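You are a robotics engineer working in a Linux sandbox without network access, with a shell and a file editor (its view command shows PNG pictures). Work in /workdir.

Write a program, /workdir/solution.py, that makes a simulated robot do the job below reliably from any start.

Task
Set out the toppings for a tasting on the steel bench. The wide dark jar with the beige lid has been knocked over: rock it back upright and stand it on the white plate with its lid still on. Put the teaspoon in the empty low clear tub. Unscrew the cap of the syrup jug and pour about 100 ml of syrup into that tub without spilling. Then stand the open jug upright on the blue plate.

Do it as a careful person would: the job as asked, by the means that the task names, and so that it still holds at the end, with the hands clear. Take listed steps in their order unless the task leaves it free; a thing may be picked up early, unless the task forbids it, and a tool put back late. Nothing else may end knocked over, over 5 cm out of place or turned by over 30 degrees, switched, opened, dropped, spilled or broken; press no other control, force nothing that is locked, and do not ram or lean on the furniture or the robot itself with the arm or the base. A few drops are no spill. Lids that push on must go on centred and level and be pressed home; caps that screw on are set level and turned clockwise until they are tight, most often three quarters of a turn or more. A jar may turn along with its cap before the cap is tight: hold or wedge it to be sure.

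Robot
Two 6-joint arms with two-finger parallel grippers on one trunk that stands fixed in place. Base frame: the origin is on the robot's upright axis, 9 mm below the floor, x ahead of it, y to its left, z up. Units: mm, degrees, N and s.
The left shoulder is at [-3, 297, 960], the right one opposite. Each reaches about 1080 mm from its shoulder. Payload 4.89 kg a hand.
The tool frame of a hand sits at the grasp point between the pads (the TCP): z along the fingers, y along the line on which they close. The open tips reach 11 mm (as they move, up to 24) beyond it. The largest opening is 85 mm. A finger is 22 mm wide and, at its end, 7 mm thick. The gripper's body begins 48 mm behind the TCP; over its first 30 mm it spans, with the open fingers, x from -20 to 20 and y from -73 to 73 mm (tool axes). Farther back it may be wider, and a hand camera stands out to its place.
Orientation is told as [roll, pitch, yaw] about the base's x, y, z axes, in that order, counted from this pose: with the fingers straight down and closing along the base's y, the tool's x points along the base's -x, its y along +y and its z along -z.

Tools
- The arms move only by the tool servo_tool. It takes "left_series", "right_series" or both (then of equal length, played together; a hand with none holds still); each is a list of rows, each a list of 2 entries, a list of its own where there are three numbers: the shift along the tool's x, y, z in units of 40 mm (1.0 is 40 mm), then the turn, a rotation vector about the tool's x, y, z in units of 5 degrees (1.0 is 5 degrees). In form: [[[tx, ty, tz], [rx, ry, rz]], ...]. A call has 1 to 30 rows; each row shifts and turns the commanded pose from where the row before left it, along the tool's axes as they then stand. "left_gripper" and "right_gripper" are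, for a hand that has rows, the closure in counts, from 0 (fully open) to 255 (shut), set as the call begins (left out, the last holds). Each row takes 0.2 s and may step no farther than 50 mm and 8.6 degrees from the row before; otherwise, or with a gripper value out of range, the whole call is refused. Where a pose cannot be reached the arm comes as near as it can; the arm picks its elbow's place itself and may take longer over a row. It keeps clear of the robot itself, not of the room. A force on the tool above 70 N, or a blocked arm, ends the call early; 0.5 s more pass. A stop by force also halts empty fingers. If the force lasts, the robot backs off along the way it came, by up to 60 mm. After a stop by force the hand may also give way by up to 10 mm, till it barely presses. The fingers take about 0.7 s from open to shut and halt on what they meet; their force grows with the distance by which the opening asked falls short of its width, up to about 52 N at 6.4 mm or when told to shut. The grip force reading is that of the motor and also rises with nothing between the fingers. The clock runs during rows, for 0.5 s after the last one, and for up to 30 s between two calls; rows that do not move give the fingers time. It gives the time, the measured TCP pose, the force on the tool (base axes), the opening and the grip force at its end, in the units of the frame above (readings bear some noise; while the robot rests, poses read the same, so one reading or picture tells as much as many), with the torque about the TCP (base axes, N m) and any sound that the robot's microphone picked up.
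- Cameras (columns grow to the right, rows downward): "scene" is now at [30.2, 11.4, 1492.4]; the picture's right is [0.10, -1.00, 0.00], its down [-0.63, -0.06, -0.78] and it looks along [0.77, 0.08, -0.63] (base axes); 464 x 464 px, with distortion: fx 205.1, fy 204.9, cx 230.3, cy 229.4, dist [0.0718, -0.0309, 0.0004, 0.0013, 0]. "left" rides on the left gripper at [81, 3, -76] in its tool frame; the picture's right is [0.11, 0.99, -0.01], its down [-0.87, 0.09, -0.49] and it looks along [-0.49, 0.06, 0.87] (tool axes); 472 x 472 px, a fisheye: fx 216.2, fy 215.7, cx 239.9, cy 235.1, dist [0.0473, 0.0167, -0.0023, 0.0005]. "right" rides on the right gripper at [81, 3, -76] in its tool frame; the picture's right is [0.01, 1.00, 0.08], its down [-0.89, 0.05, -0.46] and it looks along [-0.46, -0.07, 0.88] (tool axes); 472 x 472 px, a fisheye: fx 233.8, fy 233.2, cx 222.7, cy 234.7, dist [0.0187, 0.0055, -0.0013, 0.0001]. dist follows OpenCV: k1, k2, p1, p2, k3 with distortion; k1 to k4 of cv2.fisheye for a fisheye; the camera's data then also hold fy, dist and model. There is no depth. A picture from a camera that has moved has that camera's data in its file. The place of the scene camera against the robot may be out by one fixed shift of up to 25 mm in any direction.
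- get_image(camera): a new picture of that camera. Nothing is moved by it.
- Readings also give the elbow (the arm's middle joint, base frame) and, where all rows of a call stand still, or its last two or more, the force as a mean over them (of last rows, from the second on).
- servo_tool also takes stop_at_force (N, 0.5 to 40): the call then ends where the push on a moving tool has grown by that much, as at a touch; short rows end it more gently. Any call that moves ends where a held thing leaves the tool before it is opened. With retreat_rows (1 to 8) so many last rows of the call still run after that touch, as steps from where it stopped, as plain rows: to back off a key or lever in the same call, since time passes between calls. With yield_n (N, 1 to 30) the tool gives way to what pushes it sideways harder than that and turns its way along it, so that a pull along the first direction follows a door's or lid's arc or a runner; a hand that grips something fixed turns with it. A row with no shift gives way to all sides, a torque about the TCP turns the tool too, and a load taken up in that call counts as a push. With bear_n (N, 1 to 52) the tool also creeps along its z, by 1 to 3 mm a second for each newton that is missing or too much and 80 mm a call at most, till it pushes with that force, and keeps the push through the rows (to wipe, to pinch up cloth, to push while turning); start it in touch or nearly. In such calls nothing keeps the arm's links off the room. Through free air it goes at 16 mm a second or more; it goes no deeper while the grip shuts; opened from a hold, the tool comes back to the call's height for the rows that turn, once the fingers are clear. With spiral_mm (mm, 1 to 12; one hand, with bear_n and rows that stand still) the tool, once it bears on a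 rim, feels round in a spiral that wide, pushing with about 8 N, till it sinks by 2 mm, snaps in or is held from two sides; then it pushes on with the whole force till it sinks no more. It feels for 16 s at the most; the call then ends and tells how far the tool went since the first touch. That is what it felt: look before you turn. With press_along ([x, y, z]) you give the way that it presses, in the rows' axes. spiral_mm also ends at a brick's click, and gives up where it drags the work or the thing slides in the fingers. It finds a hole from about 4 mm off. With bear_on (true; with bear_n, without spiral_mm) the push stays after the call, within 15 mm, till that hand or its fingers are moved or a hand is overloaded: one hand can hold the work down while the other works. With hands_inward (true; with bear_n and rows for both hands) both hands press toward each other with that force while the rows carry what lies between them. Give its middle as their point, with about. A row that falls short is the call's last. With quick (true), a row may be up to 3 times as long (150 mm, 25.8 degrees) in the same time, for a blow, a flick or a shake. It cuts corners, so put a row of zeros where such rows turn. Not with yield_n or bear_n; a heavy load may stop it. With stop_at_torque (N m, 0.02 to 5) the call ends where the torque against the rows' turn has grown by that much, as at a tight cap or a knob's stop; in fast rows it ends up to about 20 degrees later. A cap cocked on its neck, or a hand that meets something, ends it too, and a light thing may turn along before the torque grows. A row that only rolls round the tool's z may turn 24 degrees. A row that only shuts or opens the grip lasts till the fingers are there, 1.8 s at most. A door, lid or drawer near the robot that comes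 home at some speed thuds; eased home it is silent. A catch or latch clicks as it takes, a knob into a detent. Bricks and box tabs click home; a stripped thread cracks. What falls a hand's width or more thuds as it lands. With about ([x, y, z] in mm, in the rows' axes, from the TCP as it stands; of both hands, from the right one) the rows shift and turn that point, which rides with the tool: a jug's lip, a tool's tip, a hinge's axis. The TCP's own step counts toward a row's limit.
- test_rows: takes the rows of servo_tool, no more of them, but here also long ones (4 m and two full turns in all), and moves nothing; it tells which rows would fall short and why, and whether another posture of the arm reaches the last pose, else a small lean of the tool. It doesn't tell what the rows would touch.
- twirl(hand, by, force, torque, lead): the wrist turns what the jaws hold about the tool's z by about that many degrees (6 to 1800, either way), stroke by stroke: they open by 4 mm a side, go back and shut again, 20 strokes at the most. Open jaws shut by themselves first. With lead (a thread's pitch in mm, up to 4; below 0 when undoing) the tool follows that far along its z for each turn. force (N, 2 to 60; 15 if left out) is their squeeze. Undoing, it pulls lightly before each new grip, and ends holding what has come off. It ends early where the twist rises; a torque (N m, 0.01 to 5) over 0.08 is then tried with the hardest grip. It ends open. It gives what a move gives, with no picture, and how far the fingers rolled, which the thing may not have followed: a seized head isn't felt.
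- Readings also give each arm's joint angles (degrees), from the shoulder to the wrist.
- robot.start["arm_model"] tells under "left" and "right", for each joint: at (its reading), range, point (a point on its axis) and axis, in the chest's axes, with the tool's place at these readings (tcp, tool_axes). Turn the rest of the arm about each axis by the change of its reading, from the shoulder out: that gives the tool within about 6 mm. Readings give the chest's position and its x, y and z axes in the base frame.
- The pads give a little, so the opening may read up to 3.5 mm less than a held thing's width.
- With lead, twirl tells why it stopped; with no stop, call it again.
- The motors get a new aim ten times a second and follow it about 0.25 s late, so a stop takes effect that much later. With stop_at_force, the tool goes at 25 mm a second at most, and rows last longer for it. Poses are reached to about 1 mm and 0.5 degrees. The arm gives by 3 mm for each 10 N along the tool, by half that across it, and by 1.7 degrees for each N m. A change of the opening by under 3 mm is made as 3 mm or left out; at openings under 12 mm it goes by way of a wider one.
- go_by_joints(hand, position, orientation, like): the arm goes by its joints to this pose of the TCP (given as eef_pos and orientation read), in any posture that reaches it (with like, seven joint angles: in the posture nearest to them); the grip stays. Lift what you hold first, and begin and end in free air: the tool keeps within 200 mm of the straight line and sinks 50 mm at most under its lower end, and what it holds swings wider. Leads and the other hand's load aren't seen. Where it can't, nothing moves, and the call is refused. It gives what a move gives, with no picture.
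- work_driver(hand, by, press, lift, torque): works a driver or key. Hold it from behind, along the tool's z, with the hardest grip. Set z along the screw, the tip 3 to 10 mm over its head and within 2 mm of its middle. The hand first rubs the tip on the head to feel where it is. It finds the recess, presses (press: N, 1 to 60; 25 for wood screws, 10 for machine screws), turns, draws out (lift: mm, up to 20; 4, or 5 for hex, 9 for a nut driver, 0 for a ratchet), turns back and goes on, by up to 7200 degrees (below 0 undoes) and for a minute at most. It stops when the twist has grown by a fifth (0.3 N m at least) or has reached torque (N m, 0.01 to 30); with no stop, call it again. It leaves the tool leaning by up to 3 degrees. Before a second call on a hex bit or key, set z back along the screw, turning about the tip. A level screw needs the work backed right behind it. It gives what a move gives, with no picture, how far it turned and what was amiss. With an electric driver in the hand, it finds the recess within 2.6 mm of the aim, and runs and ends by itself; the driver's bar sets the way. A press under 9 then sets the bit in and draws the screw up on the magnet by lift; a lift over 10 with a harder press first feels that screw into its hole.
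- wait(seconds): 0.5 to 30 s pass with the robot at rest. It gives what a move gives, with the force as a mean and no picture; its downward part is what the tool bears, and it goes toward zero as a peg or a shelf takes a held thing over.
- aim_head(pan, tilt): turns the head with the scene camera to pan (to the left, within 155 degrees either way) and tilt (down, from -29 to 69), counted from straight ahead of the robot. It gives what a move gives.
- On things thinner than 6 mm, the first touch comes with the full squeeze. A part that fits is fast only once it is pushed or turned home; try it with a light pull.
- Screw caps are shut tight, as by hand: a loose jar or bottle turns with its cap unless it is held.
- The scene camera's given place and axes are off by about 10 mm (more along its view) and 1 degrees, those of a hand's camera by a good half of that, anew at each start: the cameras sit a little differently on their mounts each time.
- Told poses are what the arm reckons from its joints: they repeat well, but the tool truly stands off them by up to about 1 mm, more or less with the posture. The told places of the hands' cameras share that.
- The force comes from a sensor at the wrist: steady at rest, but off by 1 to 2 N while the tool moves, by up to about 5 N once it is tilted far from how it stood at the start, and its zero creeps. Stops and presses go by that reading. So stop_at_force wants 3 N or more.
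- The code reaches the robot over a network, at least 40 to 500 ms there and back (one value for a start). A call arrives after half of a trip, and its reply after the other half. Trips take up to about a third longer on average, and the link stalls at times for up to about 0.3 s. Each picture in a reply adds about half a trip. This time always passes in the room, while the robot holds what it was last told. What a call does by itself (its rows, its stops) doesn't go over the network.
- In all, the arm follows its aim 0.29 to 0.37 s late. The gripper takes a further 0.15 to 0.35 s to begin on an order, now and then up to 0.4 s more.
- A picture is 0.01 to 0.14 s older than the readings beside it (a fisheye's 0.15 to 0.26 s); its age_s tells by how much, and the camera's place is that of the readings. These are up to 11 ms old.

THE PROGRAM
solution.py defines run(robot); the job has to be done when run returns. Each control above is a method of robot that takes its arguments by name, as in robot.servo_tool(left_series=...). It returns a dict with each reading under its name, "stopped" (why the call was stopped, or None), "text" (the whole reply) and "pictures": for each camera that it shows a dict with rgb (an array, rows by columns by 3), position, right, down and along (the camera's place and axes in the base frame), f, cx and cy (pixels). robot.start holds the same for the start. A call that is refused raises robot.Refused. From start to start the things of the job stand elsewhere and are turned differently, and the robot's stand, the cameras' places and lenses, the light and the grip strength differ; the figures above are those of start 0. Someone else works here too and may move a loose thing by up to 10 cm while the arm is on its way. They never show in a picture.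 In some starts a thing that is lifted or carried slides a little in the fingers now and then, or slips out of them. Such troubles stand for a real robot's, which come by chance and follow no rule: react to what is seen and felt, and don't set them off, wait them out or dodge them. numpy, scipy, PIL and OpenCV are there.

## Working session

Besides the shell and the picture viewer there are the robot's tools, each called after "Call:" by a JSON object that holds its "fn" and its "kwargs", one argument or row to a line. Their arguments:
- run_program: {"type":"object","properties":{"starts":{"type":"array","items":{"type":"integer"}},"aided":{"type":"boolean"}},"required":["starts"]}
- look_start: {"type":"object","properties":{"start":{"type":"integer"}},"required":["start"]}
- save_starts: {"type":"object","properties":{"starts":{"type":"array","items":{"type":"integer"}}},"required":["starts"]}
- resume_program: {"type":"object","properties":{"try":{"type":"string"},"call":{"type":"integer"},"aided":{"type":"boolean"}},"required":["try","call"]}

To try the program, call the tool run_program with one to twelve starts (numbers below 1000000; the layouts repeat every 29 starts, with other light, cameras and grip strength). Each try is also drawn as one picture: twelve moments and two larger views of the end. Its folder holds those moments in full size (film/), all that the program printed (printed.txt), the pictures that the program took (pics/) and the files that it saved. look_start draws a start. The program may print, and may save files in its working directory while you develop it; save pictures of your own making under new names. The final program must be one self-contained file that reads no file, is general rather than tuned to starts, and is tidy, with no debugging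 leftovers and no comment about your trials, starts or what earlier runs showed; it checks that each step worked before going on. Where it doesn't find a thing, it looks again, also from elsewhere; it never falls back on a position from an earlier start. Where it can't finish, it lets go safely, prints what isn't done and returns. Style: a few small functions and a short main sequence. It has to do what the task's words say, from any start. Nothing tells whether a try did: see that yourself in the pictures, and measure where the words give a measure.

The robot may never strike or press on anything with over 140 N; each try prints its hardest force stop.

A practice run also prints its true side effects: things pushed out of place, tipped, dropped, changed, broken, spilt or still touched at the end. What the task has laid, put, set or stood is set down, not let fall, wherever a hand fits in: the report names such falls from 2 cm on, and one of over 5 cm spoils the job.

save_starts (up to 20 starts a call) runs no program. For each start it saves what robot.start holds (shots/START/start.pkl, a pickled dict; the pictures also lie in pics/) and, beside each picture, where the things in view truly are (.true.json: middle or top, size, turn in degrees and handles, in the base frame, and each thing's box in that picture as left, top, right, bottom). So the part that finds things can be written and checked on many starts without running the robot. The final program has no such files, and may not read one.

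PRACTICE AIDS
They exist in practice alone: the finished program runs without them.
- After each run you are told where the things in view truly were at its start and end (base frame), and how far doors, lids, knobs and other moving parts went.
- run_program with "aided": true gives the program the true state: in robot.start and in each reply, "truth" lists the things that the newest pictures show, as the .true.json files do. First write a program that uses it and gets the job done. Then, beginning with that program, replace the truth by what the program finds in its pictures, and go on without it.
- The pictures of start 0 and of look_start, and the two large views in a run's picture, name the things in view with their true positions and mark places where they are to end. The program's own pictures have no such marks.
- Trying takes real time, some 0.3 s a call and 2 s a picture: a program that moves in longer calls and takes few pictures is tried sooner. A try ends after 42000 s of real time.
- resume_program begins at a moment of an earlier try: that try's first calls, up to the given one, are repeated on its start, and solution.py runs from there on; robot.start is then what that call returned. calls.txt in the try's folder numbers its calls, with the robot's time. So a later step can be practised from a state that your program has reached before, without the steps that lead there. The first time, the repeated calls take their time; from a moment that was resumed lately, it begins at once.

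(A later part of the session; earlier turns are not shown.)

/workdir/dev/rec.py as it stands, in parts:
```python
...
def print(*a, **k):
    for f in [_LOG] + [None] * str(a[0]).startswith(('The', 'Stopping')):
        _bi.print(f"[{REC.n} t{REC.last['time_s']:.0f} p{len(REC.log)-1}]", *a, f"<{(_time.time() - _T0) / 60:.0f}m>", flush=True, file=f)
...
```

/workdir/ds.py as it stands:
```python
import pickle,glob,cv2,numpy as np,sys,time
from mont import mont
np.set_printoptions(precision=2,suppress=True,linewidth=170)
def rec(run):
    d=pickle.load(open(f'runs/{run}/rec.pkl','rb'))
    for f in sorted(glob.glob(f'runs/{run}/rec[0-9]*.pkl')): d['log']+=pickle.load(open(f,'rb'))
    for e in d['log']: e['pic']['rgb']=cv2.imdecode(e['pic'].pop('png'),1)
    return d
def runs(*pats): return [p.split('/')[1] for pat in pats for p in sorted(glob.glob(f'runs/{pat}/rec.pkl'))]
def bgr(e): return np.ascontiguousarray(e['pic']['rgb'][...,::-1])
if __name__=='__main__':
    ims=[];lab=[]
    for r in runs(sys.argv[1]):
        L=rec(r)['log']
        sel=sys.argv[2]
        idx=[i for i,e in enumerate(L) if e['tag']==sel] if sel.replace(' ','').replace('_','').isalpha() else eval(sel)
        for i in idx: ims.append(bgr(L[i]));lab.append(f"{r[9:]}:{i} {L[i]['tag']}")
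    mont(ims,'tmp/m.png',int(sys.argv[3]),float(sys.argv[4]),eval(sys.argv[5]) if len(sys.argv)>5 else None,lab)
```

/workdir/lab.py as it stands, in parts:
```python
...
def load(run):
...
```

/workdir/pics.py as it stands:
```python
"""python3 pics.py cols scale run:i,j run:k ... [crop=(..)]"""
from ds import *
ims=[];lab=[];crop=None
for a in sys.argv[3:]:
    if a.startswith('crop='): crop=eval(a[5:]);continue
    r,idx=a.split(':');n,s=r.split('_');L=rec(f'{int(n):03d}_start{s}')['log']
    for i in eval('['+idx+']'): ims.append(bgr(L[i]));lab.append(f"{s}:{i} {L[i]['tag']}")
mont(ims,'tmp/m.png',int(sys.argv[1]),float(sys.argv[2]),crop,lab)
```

Call:
{"fn": "run_program", "kwargs": {
  "starts": [146,148,149,150,151,153,156,157,158,160,161,162],
  "aided": true
}}

```text
start 146: the program ran to its end; ended at 573 s after 279 calls; force stops 0; side effects: none; picture: runs/047_start146/film.png
truly, at the start (base frame, mm): hazelnut spread jar middle [859.0, 155.0, 901.0], turned 86.0 degrees; side plate middle [815.0, 454.0, 865.0], turned -91.0 degrees; maple syrup jug middle [833.0, -11.0, 958.0], turned 165.0 degrees; portion tub middle [741.0, -433.0, 886.0], turned -108.0 degrees; side plate middle [1009.0, -75.0, 865.0], turned 2.0 degrees; teaspoon middle [945.0, -224.0, 862.0], turned 17.0 degrees
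truly, at the end (base frame, mm): hazelnut spread jar middle [815.0, 457.0, 939.0], turned 104.0 degrees; side plate middle [815.0, 454.0, 865.0], turned -91.0 degrees; maple syrup jug middle [1008.0, -69.0, 964.0], turned 109.0 degrees; portion tub middle [741.0, -433.0, 886.0], turned -109.0 degrees; side plate middle [1009.0, -75.0, 865.0], turned 2.0 degrees; teaspoon middle [722.0, -438.0, 901.0], turned 18.0 degrees
truly, parts that move: sample drawer slides from 0 (shut) to 360 (open) mm: 0 at the start, 0 to 0 on the way, 0 at the end; shop scale tare button slides from 0 (shut) to 2 (open) mm: -0 at the start, -0 to -0 on the way, -0 at the end; ticket drawer slides from 0 (shut) to 360 (open) mm: 0 at the start, 0 to 0 on the way, 0 at the end; label printer lid turns from 0 (shut) to 100 (open) degrees: -0 at the start, -0 to -0 on the way, -0 at the end; sealer time dial turns from 0 (shut) to 180 (open) degrees: 0 at the start, 0 to 0 on the way, 0 at the end; print key slides from 0 (shut) to 2 (open) mm: -0 at the start, -0 to -0 on the way, -0 at the end; sealer arm turns from 0 (shut) to 20 (open) degrees: -0 at the start, -0 to -0 on the way, -0 at the end
[277 t564 p54] The tasting is set out, with about 97 ml of syrup. <116m>

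start 148: the program ran to its end; ended at 659 s after 351 calls; force stops 0; side effects: none; picture: runs/047_start148/film.png
truly, at the start (base frame, mm): hazelnut spread jar middle [810.0, 208.0, 888.0], turned 70.0 degrees; side plate middle [677.0, 445.0, 851.0], turned -3.0 degrees; maple syrup jug middle [713.0, 59.0, 944.0], turned -145.0 degrees; portion tub middle [663.0, -164.0, 872.0], turned -44.0 degrees; side plate middle [911.0, -124.0, 851.0], turned -18.0 degrees; teaspoon middle [774.0, -620.0, 849.0], turned -82.0 degrees; jug cap middle [716.0, 61.0, 1039.0], turned -145.0 degrees
truly, at the end (base frame, mm): hazelnut spread jar middle [676.0, 441.0, 925.0], turned -21.0 degrees; side plate middle [677.0, 445.0, 851.0], turned -3.0 degrees; maple syrup jug middle [913.0, -127.0, 950.0], turned -80.0 degrees; portion tub middle [663.0, -164.0, 872.0], turned -44.0 degrees; side plate middle [911.0, -124.0, 851.0], turned -18.0 degrees; teaspoon middle [664.0, -144.0, 887.0], turned -82.0 degrees; jar lid middle [676.0, 441.0, 995.0], turned -21.0 degrees
truly, parts that move: shop scale tare button slides from 0 (shut) to 2 (open) mm: -0 at the start, -0 to -0 on the way, -0 at the end; sample drawer slides from 0 (shut) to 360 (open) mm: 0 at the start, 0 to 0 on the way, 0 at the end; sealer arm turns from 0 (shut) to 20 (open) degrees: -0 at the start, -0 to -0 on the way, -0 at the end; sealer time dial turns from 0 (shut) to 180 (open) degrees: 0 at the start, 0 to 0 on the way, 0 at the end; ticket drawer slides from 0 (shut) to 360 (open) mm: 0 at the start, 0 to 0 on the way, 0 at the end
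[350 t653 p68] The tasting is set out, with about 95 ml of syrup. <116m>

start 149: the program ran to its end; ended at 648 s after 299 calls; force stops 0; side effects: none; picture: runs/047_start149/film.png
truly, at the start (base frame, mm): hazelnut spread jar middle [758.0, 221.0, 896.0], turned -88.0 degrees; side plate middle [751.0, 424.0, 860.0], turned -83.0 degrees; maple syrup jug middle [666.0, -14.0, 953.0], turned -102.0 degrees; portion tub middle [731.0, -226.0, 881.0], turned -45.0 degrees; side plate middle [924.0, 11.0, 860.0], turned 92.0 degrees; teaspoon middle [957.0, -317.0, 858.0], turned 98.0 degrees; jug cap middle [667.0, -10.0, 1049.0], turned -36.0 degrees; jar lid middle [688.0, 219.0, 896.0], turned -88.0 degrees
truly, at the end (base frame, mm): hazelnut spread jar middle [750.0, 423.0, 934.0], turned 74.0 degrees; side plate middle [751.0, 424.0, 860.0], turned -83.0 degrees; maple syrup jug middle [920.0, 16.0, 959.0], turned 134.0 degrees; portion tub middle [730.0, -226.0, 881.0], turned -45.0 degrees; side plate middle [924.0, 11.0, 860.0], turned 92.0 degrees; teaspoon middle [733.0, -246.0, 896.0], turned 98.0 degrees
truly, parts that move: sample drawer slides from 0 (shut) to 360 (open) mm: 0 at the start, 0 to 0 on the way, 0 at the end; shop scale tare button slides from 0 (shut) to 2 (open) mm: -0 at the start, -0 to -0 on the way, -0 at the end; sealer time dial turns from 0 (shut) to 180 (open) degrees: 0 at the start, 0 to 0 on the way, 0 at the end; sealer arm turns from 0 (shut) to 20 (open) degrees: -0 at the start, -0 to -0 on the way, -0 at the end; ticket drawer slides from 0 (shut) to 360 (open) mm: 0 at the start, 0 to 0 on the way, 0 at the end
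[298 t641 p60] The tasting is set out, with about 98 ml of syrup. <109m>

start 150: the program ran to its end; ended at 712 s after 344 calls; force stops 0; side effects: none; picture: runs/047_start150/film.png
truly, at the start (base frame, mm): hazelnut spread jar middle [822.0, 56.0, 894.0], turned -88.0 degrees; side plate middle [900.0, 194.0, 859.0], turned 94.0 degrees; maple syrup jug middle [850.0, -75.0, 951.0], turned 51.0 degrees; portion tub middle [758.0, -331.0, 879.0], turned -173.0 degrees; side plate middle [943.0, -309.0, 859.0], turned -102.0 degrees; teaspoon middle [725.0, -518.0, 856.0], turned -4.0 degrees
truly, at the end (base frame, mm): hazelnut spread jar middle [900.0, 195.0, 932.0], turned 83.0 degrees; side plate middle [900.0, 195.0, 859.0], turned 94.0 degrees; maple syrup jug middle [943.0, -307.0, 957.0], turned 123.0 degrees; portion tub middle [758.0, -331.0, 879.0], turned -172.0 degrees; side plate middle [943.0, -309.0, 859.0], turned -102.0 degrees; teaspoon middle [739.0, -335.0, 894.0], turned 10.0 degrees
truly, parts that move: sample drawer slides from 0 (shut) to 360 (open) mm: 0 at the start, 0 to 0 on the way, 0 at the end; shop scale tare button slides from 0 (shut) to 2 (open) mm: -0 at the start, -0 to -0 on the way, -0 at the end; sealer time dial turns from 0 (shut) to 180 (open) degrees: 0 at the start, 0 to 0 on the way, 0 at the end; sealer arm turns from 0 (shut) to 20 (open) degrees: -0 at the start, -0 to -0 on the way, -0 at the end; ticket drawer slides from 0 (shut) to 360 (open) mm: 0 at the start, 0 to 0 on the way, 0 at the end; label printer lid turns from 0 (shut) to 100 (open) degrees: -0 at the start, -0 to -0 on the way, -0 at the end; print key slides from 0 (shut) to 2 (open) mm: -0 at the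 start, -0 to -0 on the way, -0 at the end; sweets key slides from 0 (shut) to 2 (open) mm: -0 at the start, -0 to -0 on the way, -0 at the end
[342 t703 p76] The tasting is set out, with about 97 ml of syrup. <103m>

start 151: the program ran to its end; ended at 773 s after 337 calls; force stops 0; side effects: none; picture: runs/047_start151/film.png
truly, at the start (base frame, mm): hazelnut spread jar middle [880.0, 111.0, 894.0], turned 92.0 degrees; side plate middle [763.0, 282.0, 858.0], turned -164.0 degrees; maple syrup jug middle [749.0, 58.0, 950.0], turned -121.0 degrees; portion tub middle [723.0, -410.0, 878.0], turned 132.0 degrees; side plate middle [1033.0, -197.0, 858.0], turned -59.0 degrees; teaspoon middle [868.0, -574.0, 855.0], turned -151.0 degrees
truly, at the end (base frame, mm): hazelnut spread jar middle [763.0, 280.0, 932.0], turned 142.0 degrees; side plate middle [764.0, 281.0, 858.0], turned -164.0 degrees; maple syrup jug middle [1032.0, -193.0, 957.0], turned 121.0 degrees; portion tub middle [723.0, -410.0, 878.0], turned 132.0 degrees; side plate middle [1032.0, -197.0, 858.0], turned -59.0 degrees; teaspoon middle [743.0, -411.0, 894.0], turned 168.0 degrees
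truly, parts that move: sealer time dial turns from 0 (shut) to 180 (open) degrees: 0 at the start, 0 to 0 on the way, 0 at the end; sealer arm turns from 0 (shut) to 20 (open) degrees: -0 at the start, -0 to -0 on the way, -0 at the end; sample drawer slides from 0 (shut) to 360 (open) mm: 0 at the start, 0 to 0 on the way, 0 at the end; shop scale tare button slides from 0 (shut) to 2 (open) mm: -0 at the start, -0 to -0 on the way, -0 at the end; ticket drawer slides from 0 (shut) to 360 (open) mm: 0 at the start, 0 to 0 on the way, 0 at the end
[335 t763 p68] The tasting is set out, with about 103 ml of syrup. <107m>

start 153: the program ran to its end; ended at 867 s after 356 calls; force stops 0; side effects: label roll was pushed out of place; picture: runs/047_start153/film.png
truly, at the start (base frame, mm): hazelnut spread jar middle [868.0, -15.0, 896.0], turned -82.0 degrees; side plate middle [632.0, 320.0, 860.0], turned 177.0 degrees; maple syrup jug middle [638.0, -54.0, 953.0], turned 134.0 degrees; portion tub middle [847.0, -393.0, 881.0], turned -80.0 degrees; side plate middle [904.0, -150.0, 860.0], turned 98.0 degrees; teaspoon middle [966.0, -382.0, 858.0], turned -55.0 degrees; jug cap middle [641.0, -57.0, 1049.0], turned -158.0 degrees
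truly, at the end (base frame, mm): hazelnut spread jar middle [630.0, 324.0, 934.0], turned 71.0 degrees; side plate middle [631.0, 320.0, 860.0], turned 177.0 degrees; maple syrup jug middle [904.0, -148.0, 959.0], turned 133.0 degrees; portion tub middle [847.0, -393.0, 881.0], turned -80.0 degrees; side plate middle [904.0, -150.0, 860.0], turned 98.0 degrees; teaspoon middle [867.0, -382.0, 897.0], turned -146.0 degrees; jar lid middle [630.0, 324.0, 1004.0], turned 71.0 degrees
truly, parts that move: sample drawer slides from 0 (shut) to 360 (open) mm: 0 at the start, 0 to 0 on the way, 0 at the end; ticket drawer slides from 0 (shut) to 360 (open) mm: 0 at the start, 0 to 0 on the way, 0 at the end; sealer time dial turns from 0 (shut) to 180 (open) degrees: 0 at the start, 0 to 0 on the way, 0 at the end; sealer arm turns from 0 (shut) to 20 (open) degrees: -0 at the start, -0 to -0 on the way, -0 at the end; shop scale tare button slides from 0 (shut) to 2 (open) mm: -0 at the start, -0 to -0 on the way, -0 at the end
[355 t860 p74] The tasting is set out, with about 100 ml of syrup. <122m>

start 156: the program ran to its end; ended at 914 s after 410 calls; force stops 0; side effects: none; picture: runs/047_start156/film.png
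truly, at the start (base frame, mm): hazelnut spread jar middle [872.0, 140.0, 901.0], turned 89.0 degrees; side plate middle [862.0, 450.0, 866.0], turned 152.0 degrees; maple syrup jug middle [714.0, 128.0, 958.0], turned -162.0 degrees; portion tub middle [778.0, -273.0, 886.0], turned -21.0 degrees; side plate middle [1040.0, -220.0, 866.0], turned -77.0 degrees; teaspoon middle [922.0, -473.0, 863.0], turned -155.0 degrees; jug cap middle [718.0, 129.0, 1054.0], turned -116.0 degrees
truly, at the end (base frame, mm): hazelnut spread jar middle [860.0, 449.0, 939.0], turned 70.0 degrees; side plate middle [862.0, 450.0, 866.0], turned 152.0 degrees; maple syrup jug middle [1036.0, -216.0, 964.0], turned 129.0 degrees; portion tub middle [774.0, -275.0, 886.0], turned -21.0 degrees; side plate middle [1040.0, -220.0, 866.0], turned -77.0 degrees; teaspoon middle [794.0, -271.0, 901.0], turned -169.0 degrees
truly, parts that move: sample drawer slides from 0 (shut) to 360 (open) mm: 0 at the start, 0 to 0 on the way, 0 at the end; ticket drawer slides from 0 (shut) to 360 (open) mm: 0 at the start, 0 to 0 on the way, 0 at the end; shop scale tare button slides from 0 (shut) to 2 (open) mm: -0 at the start, -0 to -0 on the way, -0 at the end; sealer time dial turns from 0 (shut) to 180 (open) degrees: 0 at the start, 0 to 0 on the way, 0 at the end; sealer arm turns from 0 (shut) to 20 (open) degrees: -0 at the start, -0 to -0 on the way, -0 at the end; print key slides from 0 (shut) to 2 (open) mm: -0 at the start, -0 to -0 on the way, -0 at the end; sweets key slides from 0 (shut) to 2 (open) mm: -0 at the start, -0 to -0 on the way, -0 at the end; pastry key slides from 0 (shut) to 2 (open) mm: -0 at the start, -0 to -0 on the way, -0 at the end
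[408 t904 p79] The tasting is set out, with about 103 ml of syrup. <115m>

start 157: the program ran to its end; ended at 564 s after 279 calls; force stops 0; side effects: none; picture: runs/047_start157/film.png
truly, at the start (base frame, mm): hazelnut spread jar middle [843.0, 171.0, 892.0], turned 83.0 degrees; side plate middle [821.0, 313.0, 857.0], turned 17.0 degrees; maple syrup jug middle [698.0, -120.0, 949.0], turned -135.0 degrees; portion tub middle [747.0, -425.0, 877.0], turned 167.0 degrees; side plate middle [1014.0, -201.0, 857.0], turned 113.0 degrees; teaspoon middle [909.0, -380.0, 854.0], turned -5.0 degrees; jug cap middle [701.0, -117.0, 1045.0], turned -120.0 degrees
truly, at the end (base frame, mm): hazelnut spread jar middle [821.0, 314.0, 931.0], turned 94.0 degrees; side plate middle [821.0, 313.0, 857.0], turned 17.0 degrees; maple syrup jug middle [1013.0, -198.0, 956.0], turned 103.0 degrees; portion tub middle [747.0, -425.0, 877.0], turned 167.0 degrees; side plate middle [1014.0, -201.0, 857.0], turned 113.0 degrees; teaspoon middle [727.0, -428.0, 892.0], turned 10.0 degrees
truly, parts that move: sample drawer slides from 0 (shut) to 360 (open) mm: 0 at the start, 0 to 0 on the way, 0 at the end; sealer time dial turns from 0 (shut) to 180 (open) degrees: 0 at the start, 0 to 0 on the way, 0 at the end; sealer arm turns from 0 (shut) to 20 (open) degrees: -0 at the start, -0 to -0 on the way, -0 at the end; shop scale tare button slides from 0 (shut) to 2 (open) mm: -0 at the start, -0 to -0 on the way, -0 at the end; ticket drawer slides from 0 (shut) to 360 (open) mm: 0 at the start, 0 to 0 on the way, 0 at the end
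[277 t555 p57] The tasting is set out, with about 95 ml of syrup. <94m>

start 158: the program ran to its end; ended at 591 s after 286 calls; force stops 0; side effects: none; picture: runs/047_start158/film.png
truly, at the start (base frame, mm): hazelnut spread jar middle [849.0, -228.0, 901.0], turned -132.0 degrees; side plate middle [949.0, 111.0, 865.0], turned 26.0 degrees; maple syrup jug middle [678.0, -344.0, 957.0], turned 106.0 degrees; portion tub middle [493.0, -482.0, 885.0], turned 159.0 degrees; side plate middle [843.0, -485.0, 865.0], turned 154.0 degrees; teaspoon middle [796.0, -687.0, 862.0], turned -42.0 degrees; jug cap middle [679.0, -347.0, 1053.0], turned 106.0 degrees
truly, at the end (base frame, mm): hazelnut spread jar middle [951.0, 110.0, 938.0], turned 148.0 degrees; side plate middle [949.0, 111.0, 865.0], turned 26.0 degrees; maple syrup jug middle [843.0, -482.0, 963.0], turned 79.0 degrees; portion tub middle [493.0, -482.0, 885.0], turned 159.0 degrees; side plate middle [843.0, -485.0, 865.0], turned 154.0 degrees; teaspoon middle [475.0, -463.0, 902.0], turned -42.0 degrees
truly, parts that move: sealer arm turns from 0 (shut) to 20 (open) degrees: -0 at the start, -0 to -0 on the way, -0 at the end; sealer time dial turns from 0 (shut) to 180 (open) degrees: 0 at the start, 0 to 0 on the way, 0 at the end; sample drawer slides from 0 (shut) to 360 (open) mm: 0 at the start, 0 to 0 on the way, 0 at the end; shop scale tare button slides from 0 (shut) to 2 (open) mm: -0 at the start, -0 to -0 on the way, -0 at the end; ticket drawer slides from 0 (shut) to 360 (open) mm: 0 at the start, 0 to 0 on the way, 0 at the end
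[285 t586 p58] The tasting is set out, with about 97 ml of syrup. <104m>

start 160: the program ran to its end; ended at 655 s after 281 calls; force stops 0; side effects: none; picture: runs/047_start160/film.png
truly, at the start (base frame, mm): hazelnut spread jar middle [807.0, 226.0, 902.0], turned 81.0 degrees; side plate middle [852.0, 377.0, 866.0], turned 140.0 degrees; maple syrup jug middle [738.0, -68.0, 959.0], turned -87.0 degrees; portion tub middle [727.0, -280.0, 887.0], turned -41.0 degrees; side plate middle [1018.0, -38.0, 866.0], turned -48.0 degrees; teaspoon middle [898.0, -323.0, 864.0], turned 145.0 degrees; jug cap middle [738.0, -64.0, 1055.0], turned -52.0 degrees; jar lid middle [738.0, 237.0, 902.0], turned 81.0 degrees
truly, at the end (base frame, mm): hazelnut spread jar middle [848.0, 374.0, 940.0], turned 100.0 degrees; side plate middle [852.0, 377.0, 866.0], turned 140.0 degrees; maple syrup jug middle [1016.0, -35.0, 965.0], turned 110.0 degrees; portion tub middle [727.0, -280.0, 887.0], turned -41.0 degrees; side plate middle [1017.0, -38.0, 866.0], turned -48.0 degrees; teaspoon middle [743.0, -293.0, 902.0], turned 144.0 degrees
truly, parts that move: sample drawer slides from 0 (shut) to 360 (open) mm: 0 at the start, 0 to 0 on the way, 0 at the end; shop scale tare button slides from 0 (shut) to 2 (open) mm: -0 at the start, -0 to -0 on the way, -0 at the end; sealer time dial turns from 0 (shut) to 180 (open) degrees: 0 at the start, 0 to 0 on the way, 0 at the end; sealer arm turns from 0 (shut) to 20 (open) degrees: -0 at the start, -0 to -0 on the way, -0 at the end; ticket drawer slides from 0 (shut) to 360 (open) mm: 0 at the start, 0 to 0 on the way, 0 at the end
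[279 t645 p57] The tasting is set out, with about 101 ml of syrup. <113m>

start 161: the program ran to its end; ended at 545 s after 306 calls; force stops 0; side effects: none; picture: runs/047_start161/film.png
truly, at the start (base frame, mm): hazelnut spread jar middle [723.0, -560.0, 901.0], turned 42.0 degrees; side plate middle [801.0, -438.0, 865.0], turned -130.0 degrees; maple syrup jug middle [406.0, -661.0, 958.0], turned -102.0 degrees; portion tub middle [253.0, -738.0, 885.0], turned 65.0 degrees; side plate middle [593.0, -877.0, 865.0], turned 144.0 degrees; teaspoon middle [246.0, -1034.0, 862.0], turned -83.0 degrees; jug cap middle [406.0, -657.0, 1053.0], turned -102.0 degrees
truly, at the end (base frame, mm): hazelnut spread jar middle [801.0, -441.0, 939.0], turned -82.0 degrees; side plate middle [801.0, -438.0, 865.0], turned -130.0 degrees; maple syrup jug middle [590.0, -879.0, 964.0], turned -163.0 degrees; portion tub middle [253.0, -739.0, 885.0], turned 65.0 degrees; side plate middle [593.0, -877.0, 865.0], turned 144.0 degrees; teaspoon middle [249.0, -719.0, 901.0], turned -86.0 degrees
truly, parts that move: sample drawer slides from 0 (shut) to 360 (open) mm: 0 at the start, 0 to 0 on the way, 0 at the end; shop scale tare button slides from 0 (shut) to 2 (open) mm: -0 at the start, -0 to -0 on the way, -0 at the end; sealer time dial turns from 0 (shut) to 180 (open) degrees: 0 at the start, 0 to 0 on the way, 0 at the end; ticket drawer slides from 0 (shut) to 360 (open) mm: 0 at the start, 0 to 0 on the way, 0 at the end; label printer lid turns from 0 (shut) to 100 (open) degrees: -0 at the start, -0 to -0 on the way, -0 at the end; sealer arm turns from 0 (shut) to 20 (open) degrees: -0 at the start, -0 to -0 on the way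, -0 at the end
[305 t541 p65] The tasting is set out, with about 100 ml of syrup. <106m>

start 162: the program ran to its end; ended at 612 s after 305 calls; force stops 0; side effects: none; picture: runs/047_start162/film.png
truly, at the start (base frame, mm): hazelnut spread jar middle [800.0, 172.0, 904.0], turned 75.0 degrees; side plate middle [762.0, 558.0, 868.0], turned 29.0 degrees; maple syrup jug middle [749.0, 82.0, 961.0], turned 48.0 degrees; portion tub middle [702.0, -171.0, 888.0], turned -162.0 degrees; side plate middle [1050.0, -154.0, 868.0], turned 161.0 degrees; teaspoon middle [884.0, -577.0, 865.0], turned 172.0 degrees; jug cap middle [746.0, 79.0, 1056.0], turned 48.0 degrees
truly, at the end (base frame, mm): hazelnut spread jar middle [765.0, 558.0, 942.0], turned 54.0 degrees; side plate middle [762.0, 558.0, 868.0], turned 29.0 degrees; maple syrup jug middle [1051.0, -159.0, 967.0], turned -108.0 degrees; portion tub middle [706.0, -170.0, 888.0], turned -166.0 degrees; side plate middle [1050.0, -154.0, 868.0], turned 161.0 degrees; teaspoon middle [732.0, -164.0, 906.0], turned -160.0 degrees
truly, parts that move: sample drawer slides from 0 (shut) to 360 (open) mm: 0 at the start, 0 to 0 on the way, 0 at the end; ticket drawer slides from 0 (shut) to 360 (open) mm: 0 at the start, 0 to 0 on the way, 0 at the end; shop scale tare button slides from 0 (shut) to 2 (open) mm: -0 at the start, -0 to -0 on the way, -0 at the end; sealer time dial turns from 0 (shut) to 180 (open) degrees: 0 at the start, 0 to 0 on the way, 0 at the end; sealer arm turns from 0 (shut) to 20 (open) degrees: -0 at the start, -0 to -0 on the way, -0 at the end; print key slides from 0 (shut) to 2 (open) mm: -0 at the start, -0 to -0 on the way, -0 at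 the end; sweets key slides from 0 (shut) to 2 (open) mm: -0 at the start, -0 to -0 on the way, -0 at the end; pastry key slides from 0 (shut) to 2 (open) mm: -0 at the start, -0 to -0 on the way, -0 at the end
[303 t603 p61] The tasting is set out, with about 98 ml of syrup. <104m>
```

```bash
cd /workdir; cat runs/047_start153/log.txt | cut -c1-160 | grep -v "true \[" ; grep -H "Looking" runs/047_*/log.txt | cut -c1-170
```

```text
[0 t0 p-1] ===== take_stock <0m>
[20 t45 p5] see jug 1.67 [641.9 -57.7 848. ] 135 err [ 1.1 -0.8 -2. ] 1 tilt 0 <1m>
[23 t50 p6] see lying jar 1.67 [800.  -25.9 848. ] 8 err [ 1.3 -1.1 14. ] 0 tilt 90 <2m>
[27 t63 p7] see white plate 1.94 [634.  321.8 848. ] 0 err [ 2.   1.8 -2. ]  tilt 0 <2m>
[30 t70 p8] see blue plate 2.53 [ 904.3 -149.2  848. ] 0 err [ 0.3  0.8 -2. ]  tilt 0 <2m>
[34 t86 p9] see spoon 1.53 [ 993.  -419.2  848. ] 305 err [ 0.1  1.3 -2. ] 0 tilt 0 <3m>
[37 t95 p10] see tub 1.66 [ 850.  -394.7  848. ] 0 err [ 3.  -1.7 -2. ]  tilt 0 <3m>
[40 t110 p10] STOP stopped in row 23 (right hand): the force on the tool changed by as much as was asked; the commanded pose now  <3m>
[42 t113 p10] level 848.0 850.3 [850.0] <3m>
[42 t113 p10] ===== stand_jar <3m>
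[46 t124 p11] see white plate 1.93 [633.  322.1 850.3] 0 err [1.  2.1 0.3]  tilt 0 <4m>
[49 t130 p12] see lying jar 1.66 [797.6 -23.7 850.3] 9 err [-1.1  1.  16.3] 1 tilt 90 <4m>
[49 t130 p12] Looking again, as no arm has a way to move the lying jar. <4m>
[52 t137 p13] see white plate 1.97 [633.6 321.4 850.3] 0 err [1.6 1.4 0.3]  tilt 0 <4m>
[55 t143 p14] see lying jar 1.68 [798.2 -23.2 850.3] 7 err [-0.5  1.6 16.3] -1 tilt 90 <4m>
[55 t143 p14] Looking again, as no arm has a way to move the lying jar. <4m>
[58 t150 p15] see white plate 1.96 [632.6 323.1 850.3] 0 err [0.6 3.1 0.3]  tilt 0 <4m>
[61 t156 p16] see lying jar 1.72 [797.8 -24.6 850.3] 6 err [-0.8  0.1 16.3] -2 tilt 90 <5m>
[61 t156 p16] Looking again, as no arm has a way to move the lying jar. <5m>
[64 t163 p17] see white plate 1.94 [632.3 322.1 850.3] 0 err [0.3 2.1 0.3]  tilt 0 <5m>
[67 t170 p18] see lying jar 1.66 [797.4 -23.6 850.3] 9 err [-1.3  1.2 16.3] 1 tilt 90 <5m>
[70 t175 p19] see jug 1.58 [640.2 -56.5 850.3] 139 err [-0.6  0.4  0.3] 5 tilt 0 <5m>
[70 t175 p19] approach jug right pitch 90 <5m>
[74 t190 p20] DEV hover jug 0.49 [ 0.3 -0.3  0. ] <5m>
[78 t199 p20] grip 40.9 57.1 <6m>
[85 t215 p20] Looking again, as the jug was in the way. <7m>
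[89 t225 p21] see white plate 1.96 [633.5 322.1 850.3] 0 err [1.5 2.1 0.3]  tilt 0 <7m>
[92 t232 p22] see lying jar 1.67 [798.5 -23.  850.3] 6 err [-0.2  1.7 16.3] -2 tilt 90 <7m>
[92 t232 p22] Looking again, as no arm has a way to move the lying jar. <7m>
[95 t238 p23] see white plate 1.97 [631.8 322.4 850.3] 0 err [-0.2  2.4  0.3]  tilt 0 <7m>
[98 t244 p24] see lying jar 1.72 [796.6 -25.5 850.3] 9 err [-2.1 -0.8 16.3] 1 tilt 90 <8m>
[98 t244 p24] approach lying jar left pitch 50 <8m>
[101 t250 p25] DEV hover lying jar 0.81 [1.8 1.2 0. ] <8m>
[105 t259 p25] grip 79.7 57.1 <8m>
[113 t280 p26] see white plate 1.97 [632.1 321.4 850.3] 0 err [0.1 1.4 0.3]  tilt 0 <9m>
[117 t292 p27] see jar 1.70 [941.    2.7 850.3] 0 err [1.  1.7 0.3]  tilt 0 <10m>
[117 t292 p27] approach jar right pitch 50 <10m>
[120 t300 p28] DEV hover jar 0.59 [ 2.1 -2.1  0. ] <10m>
[124 t308 p28] grip 80.3 56.2 <10m>
[128 t318 p29] DEV target white plate 0.48 [ 2.6 -1.4  0. ] <11m>
[138 t344 p30] see white plate 1.42 [628.7 322.8 850.3] 0 err [-2.3  2.8  0.3]  tilt 0 <12m>
[141 t349 p31] see jar 1.73 [629.7 324.5 856.3] 0 err [-0.3  0.5 -0.7]  tilt 0 <12m>
[141 t349 p31] ===== put_spoon <12m>
[145 t359 p32] see tub 1.63 [ 848.7 -392.9  850.3] 0 err [1.7 0.1 0.3]  tilt 0 <12m>
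[148 t365 p33] DEV leaning 0.05 [ 853.  -391.7    8. ] <13m>
[151 t372 p34] see spoon 1.42 [ 994.  -420.8  850.3] 305 err [ 1.  -0.3  0.3] 0 tilt 0 <13m>
[151 t372 p34] approach spoon right pitch 75 <13m>
[155 t383 p35] DEV hover spoon 0.74 [-1.1 -0.7  0. ] <13m>
[159 t392 p35] grip 6.5 55.5 <14m>
[163 t401 p36] DEV target tub 0.36 [-65.8 -46.2   0. ] <14m>
[169 t420 p36] Looking again, as the tub has moved. <15m>
[175 t431 p38] see tub 1.66 [ 848.  -395.3  850.3] 0 err [ 1.  -2.3  0.3]  tilt 0 <15m>
[178 t436 p39] DEV leaning 0.21 [ 783.  -442.1  184. ] <15m>
[181 t444 p40] see spoon 1.50 [ 993.3 -420.3  850.3] 304 err [1.  0.6 0.3] 0 tilt 2 <16m>
[181 t444 p40] approach spoon right pitch 75 <16m>
[185 t457 p41] DEV hover spoon 0.73 [-0.8 -1.9  0. ] <16m>
[189 t467 p41] grip 6.8 56.6 <16m>
[193 t476 p42] DEV target tub 0.26 [-62.8 -83.5   0. ] <17m>
[202 t500 p43] see tub 1.63 [ 848.9 -395.5  850.3] 0 err [ 1.9 -2.5  0.3]  tilt 0 <18m>
[205 t505 p44] DEV leaning 0.72 [ 845.  -398.3  216. ] <18m>
[205 t505 p44] ===== open_syrup <18m>
[208 t510 p45] see tub 1.63 [ 849.7 -395.3  850.3] 0 err [ 2.7 -2.3  0.3]  tilt 0 <18m>
[211 t515 p46] see jug 1.72 [ 708.5 -187.5  850.3] 130 err [ 0.9 -0.4  0.3] 0 tilt 0 <19m>
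[211 t515 p46] approach jug right pitch 90 <19m>
[214 t524 p47] DEV hover jug 0.46 [-1.  1.  0.] <19m>
[218 t534 p47] grip 40.9 56.9 <19m>
[228 t556 p48] see tub 1.63 [ 849.7 -395.5  850.3] 0 err [ 2.7 -2.5  0.3]  tilt 0 <20m>
[231 t561 p49] see jug 1.66 [ 709.6 -117.2  850.3] 132 err [ 0.9 -0.2  0.3] 1 tilt 0 <21m>
[231 t561 p49] approach jug right pitch 90 <21m>
[234 t565 p50] DEV hover jug 0.93 [0.7 0.3 0. ] <21m>
[238 t575 p50] grip 40.9 57.0 <21m>
[239 t579 p50] DEV loosen 10 0.04 [-0.8  2.3 21.6] 57.3 <21m>
[245 t593 p50] grip 40.3 56.2 <22m>
[251 t614 p50] grip 40.9 56.6 <23m>
[255 t626 p50] DEV lift 1 0.38 40.9 <24m>
[264 t650 p51] see tub 1.64 [ 849.2 -394.9  850.3] 0 err [ 2.2 -1.9  0.3]  tilt 0 <25m>
[267 t654 p52] see open jug 1.44 [ 711.1 -118.9  850.3] 134 err [ 0.3 -0.9  0.3] 1 tilt 0 <25m>
[267 t654 p52] ===== pour_syrup <25m>
[270 t659 p53] see tub 1.64 [ 848.4 -395.7  850.3] 0 err [ 1.4 -2.7  0.3]  tilt 0 <25m>
[273 t665 p54] see cap 1.81 [ 712.9 -240.2  850.3] 0 err [ 1.9 -0.2  0.3]  tilt 0 <25m>
[276 t669 p55] see open jug 1.40 [ 710.9 -118.9  850.3] 134 err [ 0.2 -0.9  0.3] 1 tilt 0 <25m>
[276 t669 p55] approach open jug right pitch 45 <25m>
[279 t678 p56] DEV hover open jug 1.02 [0.2 0.5 0. ] <26m>
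[283 t688 p56] pinch 9.9 22.8 <26m>
[285 t698 p56] STOP stopped in row 18 (right hand): the force on the tool changed by as much as was asked; the commanded pose now  <27m>
[285 t698 p56] DEV landed True -1.0 [ 0.2  0.8 -6.3] <27m>
[288 t705 p57] DEV target tub 0.55 [-0.8  4.8  0. ] <27m>
[291 t711 p58] DEV pour 70 1.0 0 0.0 [ 1.  -1.9 -2. ] [ 0.1 -0.2 -0.1] 9.9 <28m>
[294 t717 p59] DEV pour 71.7 1.0 0 0.0 [ 0.7 -1.4 -5.4] [-0.1 -0.2 -0. ] 9.9 <33m>
[297 t724 p60] DEV pour 73.4 1.0 0 0.0 [-0.3 -0.5 -6.7] [-0.1 -0.2 -0. ] 9.9 <39m>
[300 t730 p61] DEV pour 75.1 1.0 0 0.0 [-0.7 -0.8 -6.3] [-0.  -0.2  0. ] 9.9 <48m>
[303 t736 p62] DEV pour 76.8 1.0 3 2.0 [-0.8 -0.1 -8.1] [-0.  -0.2 -0. ] 9.9 <58m>
[306 t744 p63] DEV pour 77.9 3.0 36 10.1 [-1.2 -0.2 -6.8] [-0.1 -0.3 -0. ] 9.9 <75m>
[309 t752 p64] DEV pour 78.6 3.0 31 -1.6 [-0.8 -0.3 -7. ] [-0.  -0.1 -0. ] 9.9 <89m>
[312 t758 p65] DEV pour 80.1 1.0 41 8.1 [-0.6  0.  -6.7] [-0.1 -0.2 -0. ] 9.9 <97m>
[315 t765 p66] DEV pour 80.1 3.0 60 5.7 [-0.9 -0.1 -6.6] [-0.1 -0.2 -0. ] 9.9 <106m>
[318 t773 p67] DEV pour 81.0 2.7 81 7.1 [-1.  -0.2 -6.9] [-0.  -0.2 -0. ] 9.9 <111m>
[321 t779 p68] DEV pour 81.6 1.3 94 8.2 [-0.6  0.2 -6.7] [-0.  -0.2 -0.1] 9.9 <115m>
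[324 t784 p69] DEV pour 81.8 0.6 100 6.4 [-0.4 -1.  -5.5] [-0.  -0.2 -0. ] 9.9 <118m>
[329 t805 p69] ===== stand_jug <120m>
[332 t812 p70] see blue plate 2.56 [ 905.9 -151.4  850.3] 0 err [ 1.9 -1.4  0.3]  tilt 0 <120m>
[335 t817 p71] see open jug 1.38 [ 707.9 -113.4  850.3] 134 err [ 0.2 -0.4  0.3] 1 tilt 0 <120m>
[335 t817 p71] approach open jug right pitch 65 <120m>
[340 t828 p71] grip 33.5 58.1 <121m>
[344 t836 p72] DEV target blue plate 0.65 [ 0.6 -0.4  0. ] <121m>
[352 t853 p73] see blue plate 1.99 [ 906.1 -151.6  850.3] 0 err [ 2.1 -1.6  0.3]  tilt 0 <121m>
[355 t860 p74] see open jug 1.50 [ 906.9 -151.9  856.3] 134 err [ 0.2 -1.  -0.7] 2 tilt 0 <122m>
[355 t860 p74] The tasting is set out, with about 100 ml of syrup. <122m>
runs/047_start148/log.txt:[206 t402 p38] Looking again, as the right arm stopped in row 23 (right hand): the held thing left the tool; the commanded pose is now the measu
runs/047_start148/log.txt:[324 t612 p63] Looking again, as the right arm stopped in row 5 (right hand): the held thing left the tool; the commanded pose is now the measur
runs/047_start149/log.txt:[109 t227 p23] Looking again, as the fingers missed. <7m>
runs/047_start151/log.txt:[74 t185 p16] Looking again, as the jug was in the way. <6m>
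runs/047_start151/log.txt:[141 t326 p29] Looking again, as the right arm stopped in row 11 (right hand): the held thing left the tool; the commanded pose is now the measu
runs/047_start153/log.txt:[49 t130 p12] Looking again, as no arm has a way to move the lying jar. <4m>
runs/047_start153/log.txt:[55 t143 p14] Looking again, as no arm has a way to move the lying jar. <4m>
runs/047_start153/log.txt:[61 t156 p16] Looking again, as no arm has a way to move the lying jar. <5m>
runs/047_start153/log.txt:[85 t215 p20] Looking again, as the jug was in the way. <7m>
runs/047_start153/log.txt:[92 t232 p22] Looking again, as no arm has a way to move the lying jar. <7m>
runs/047_start153/log.txt:[169 t420 p36] Looking again, as the tub has moved. <15m>
runs/047_start156/log.txt:[66 t156 p14] Looking again, as the jug was in the way. <5m>
runs/047_start156/log.txt:[231 t518 p42] Looking again, as the right arm stopped in row 24 (right hand): the held thing left the tool; the commanded pose is now the measu
runs/047_start156/log.txt:[281 t616 p52] Looking again, as the right arm stopped in row 15 (right hand): the held thing left the tool; the commanded pose is now the measu
runs/047_start156/log.txt:[382 t849 p74] Looking again, as the right arm stopped in row 5 (right hand): the held thing left the tool; the commanded pose is now the measur
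runs/047_start158/log.txt:[138 t288 p29] Looking again, as the right arm stopped in row 3 (right hand): the held thing left the tool; the commanded pose is now the measur
runs/047_start158/log.txt:[157 t327 p32] Looking again, as the right arm stopped in row 1 (right hand): the held thing left the tool; the commanded pose is now the measur
runs/047_start161/log.txt:[108 t188 p24] Looking again, as the fingers missed. <6m>
runs/047_start162/log.txt:[66 t137 p14] Looking again, as the jug was in the way. <5m>
```

View /workdir/runs/047_start153/film.png

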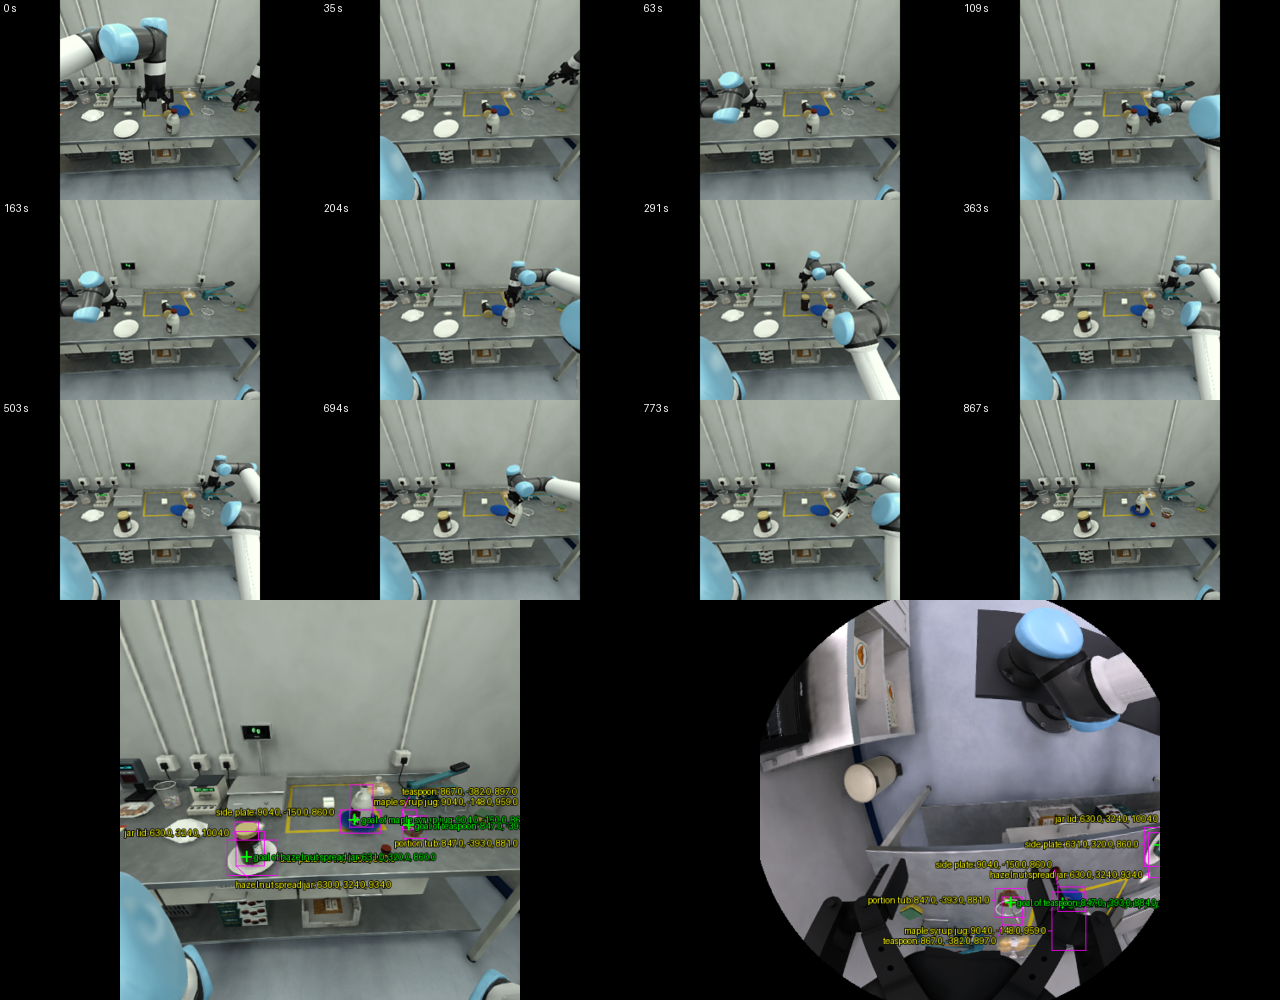

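```bash
cd /workdir && python3 pics.py 3 1 47_153:12,24,25,27,28,70; cat lab.py; python3 - <<'E'
import pickle,numpy as np
r=pickle.load(open('/workdir/runs/047_start153/rec.pkl','rb'))
for n,c in r['calls']:
    if 100<=n<=112: print(n,c['time_s'],c['left_eef_pos'],c['left_orientation'],c['left_force'],c['left_opening'],c['stopped'])
s,_,_=pickle.loads(r['states'][42])
c=s['clutter'];print(c[np.hypot(c[:,0]-1000,c[:,1])<170].round())
print([t['name'] for t in r['log'][12]['truth']])
E
```

```text
"""offline bench: loads src parts, gives views with truth"""
import glob,os,pickle,time,sys
from ds import *
for f in sorted(glob.glob('/workdir/src/[a-z]_*.py')): exec(compile(open(f).read(),f,'exec'))
if os.path.exists('tmp/m.png'): os.remove('tmp/m.png')
def pose_of(reply,h):
    return np.array(reply[h+'_eef_pos']),Rotation.from_euler('xyz',reply[h+'_orientation'],True).as_matrix()@DOWN
def simplify(ts,T=None):
    T={} if T is None else T
    for t in ts or []:
        if 'foot_top_z' not in t: continue
        c=np.array(t['centre'],float);n=t['name'];z=t['foot_top_z'][0];p=np.r_[c[:2],z]
        if 'plate' in n: T.setdefault('plates',{})[round(c[1]/20)]=p
        elif 'spread jar' in n:
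            az=t['yaw']%180-90
            T['jar']=(p-70*heading(az)*(t['tilt']>45),az,t['tilt'])
        elif 'syrup jug' in n: T['jug']=(p-4*heading(t['yaw']),t['yaw'],t['tilt'])
        elif 'portion tub' in n: T['tub']=(p,0);T.setdefault('z0',z)
        elif 'teaspoon' in n: T['spoon']=(p,t['yaw'],t['tilt'])
        elif 'jug cap' in n: T['cap']=(p,0)
    if 'plates' in T:
        P=sorted(T['plates'].values(),key=lambda p:p[1]);T['blue']=(P[0],0);T['white']=(P[-1],0)
    return T
def load(run):
    d=rec(run);f=f'tmp/lens_{run}.pkl'
    if not os.path.exists(f):
        pickle.dump({h:lens_error(View(d['start']['pictures'][h],pose_of(d['start'],h),np.zeros(3))) for h in('left','right')},open(f,'wb'))
    le=pickle.load(open(f,'rb'));T={};V=[]
    for e in d['log']:
        v=View(e['pic'],pose_of(e['reply'],e['cam']),le[e['cam']]);v.tag=e['tag'];v.cam=e['cam'];v.T=simplify(e['truth']);v.e=e;V.append(v);simplify(e['truth'],T)
    T['pan']=d['start']['head pan, tilt'][0]
    return V,T
def rect(v,c,yaw,hx,hy,res=1,layer=None):
    x,y=np.meshgrid(np.arange(-hx,hx+.01,res),np.arange(hy,-hy-.01,-res))
    P=c+x[...,None]*heading(yaw)+y[...,None]*heading(yaw+90)
    if layer is not None: return v.read(layer,P)
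    return np.nan_to_num(np.stack([v.read(v.picture['rgb'][...,k].astype(np.float32),P) for k in(2,1,0)],-1)).astype(np.uint8)
class FakeRobot:
    def __init__(s,start): s.start=start
def fake_bench(start,z0=850):
    b=Bench.__new__(Bench);r=FakeRobot(start);b.robot=r;b.arms=[Arm(r,'right'),Arm(r,'left')];b.facing=start['head pan, tilt'][0];b.level=z0
    b.active,b.things,b.clutter,b.syrup,b.pours,b.homes,b.alarms=None,{},np.zeros((0,4)),0,0,{},[]
    b.margin,b.misses,b.sides=5,Counter(),deque([0,35,-35])
    return b
def state(run,step):
    import re
    d=pickle.load(open(f'runs/{run}/rec.pkl','rb'))
    n=int(re.findall(r'\[(\d+) t\d+ p-?\d+\] ===== '+step,open(f'runs/{run}/log.txt').read())[0])
    b=fake_bench(d['start']);b.__dict__.update(pickle.loads(d['states'][n])[0]);return b
100 249.9 [798.0, -23.5, 965.9] [0.1, -40.1, 9.2] [2.5, 1.4, -0.1] 85.2 None
102 252.0 [798.0, -23.5, 965.9] [0.1, -40.1, 9.2] [2.6, 1.7, -0.3] 85.2 None
103 253.3 [795.8, -24.7, 930.8] [0.1, -40.1, 9.2] [2.7, 1.2, -0.1] 85.2 None
104 256.1 [796.2, -24.7, 895.3] [0.1, -40.1, 9.2] [2.9, 1.7, -0.1] 85.2 None
105 258.7 [796.0, -25.0, 896.5] [0.1, -40.1, 9.1] [0.2, 2.0, 2.1] 79.7 None
106 265.8 [930.1, -1.1, 1002.2] [-3.8, 48.8, 92.7] [-2.1, 2.8, 4.9] 79.7 None
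107 267.2 [937.7, -0.3, 1001.0] [0.9, 49.7, 99.3] [-3.4, 3.5, 5.6] 79.7 None
108 269.4 [938.0, 0.0, 1001.0] [1.3, 49.8, 99.7] [-1.6, -0.4, 1.1] 85.2 None
109 271.8 [938.7, -2.3, 1066.8] [0.1, 49.8, 99.3] [-1.9, -0.8, 0.8] 85.2 None
110 273.1 [938.7, -2.3, 1066.7] [0.1, 49.9, 99.3] [-1.8, -0.9, 0.8] 85.2 None
111 278.6 [522.9, 232.0, 1110.2] [-0.1, -42.9, 38.2] [2.6, 2.6, -0.7] 85.2 None
112 280.0 [523.0, 231.9, 1110.2] [-0.1, -42.9, 38.2] [2.8, 2.4, -0.7] 85.2 None
[[ 990.   25.  903.   15.]
 [ 989.   40.  903.   15.]
 [1006.   11.  903.   15.]
 [1005.   26.  903.   15.]
 [1023.  -18.  903.   15.]
 [1022.   -3.  903.   15.]
 [1021.   12.  903.   15.]
 [1020.   27.  903.   15.]
 [1037.   -2.  903.   15.]
 [1036.   13.  903.   15.]
 [1035.   28.  903.   15.]
 [1051.   14.  903.   15.]]
['hazelnut spread jar', 'side plate', 'maple syrup jug', 'portion tub', 'side plate', 'teaspoon', 'jug cap', 'jar lid', 'label roll', 'sample drawer']
```

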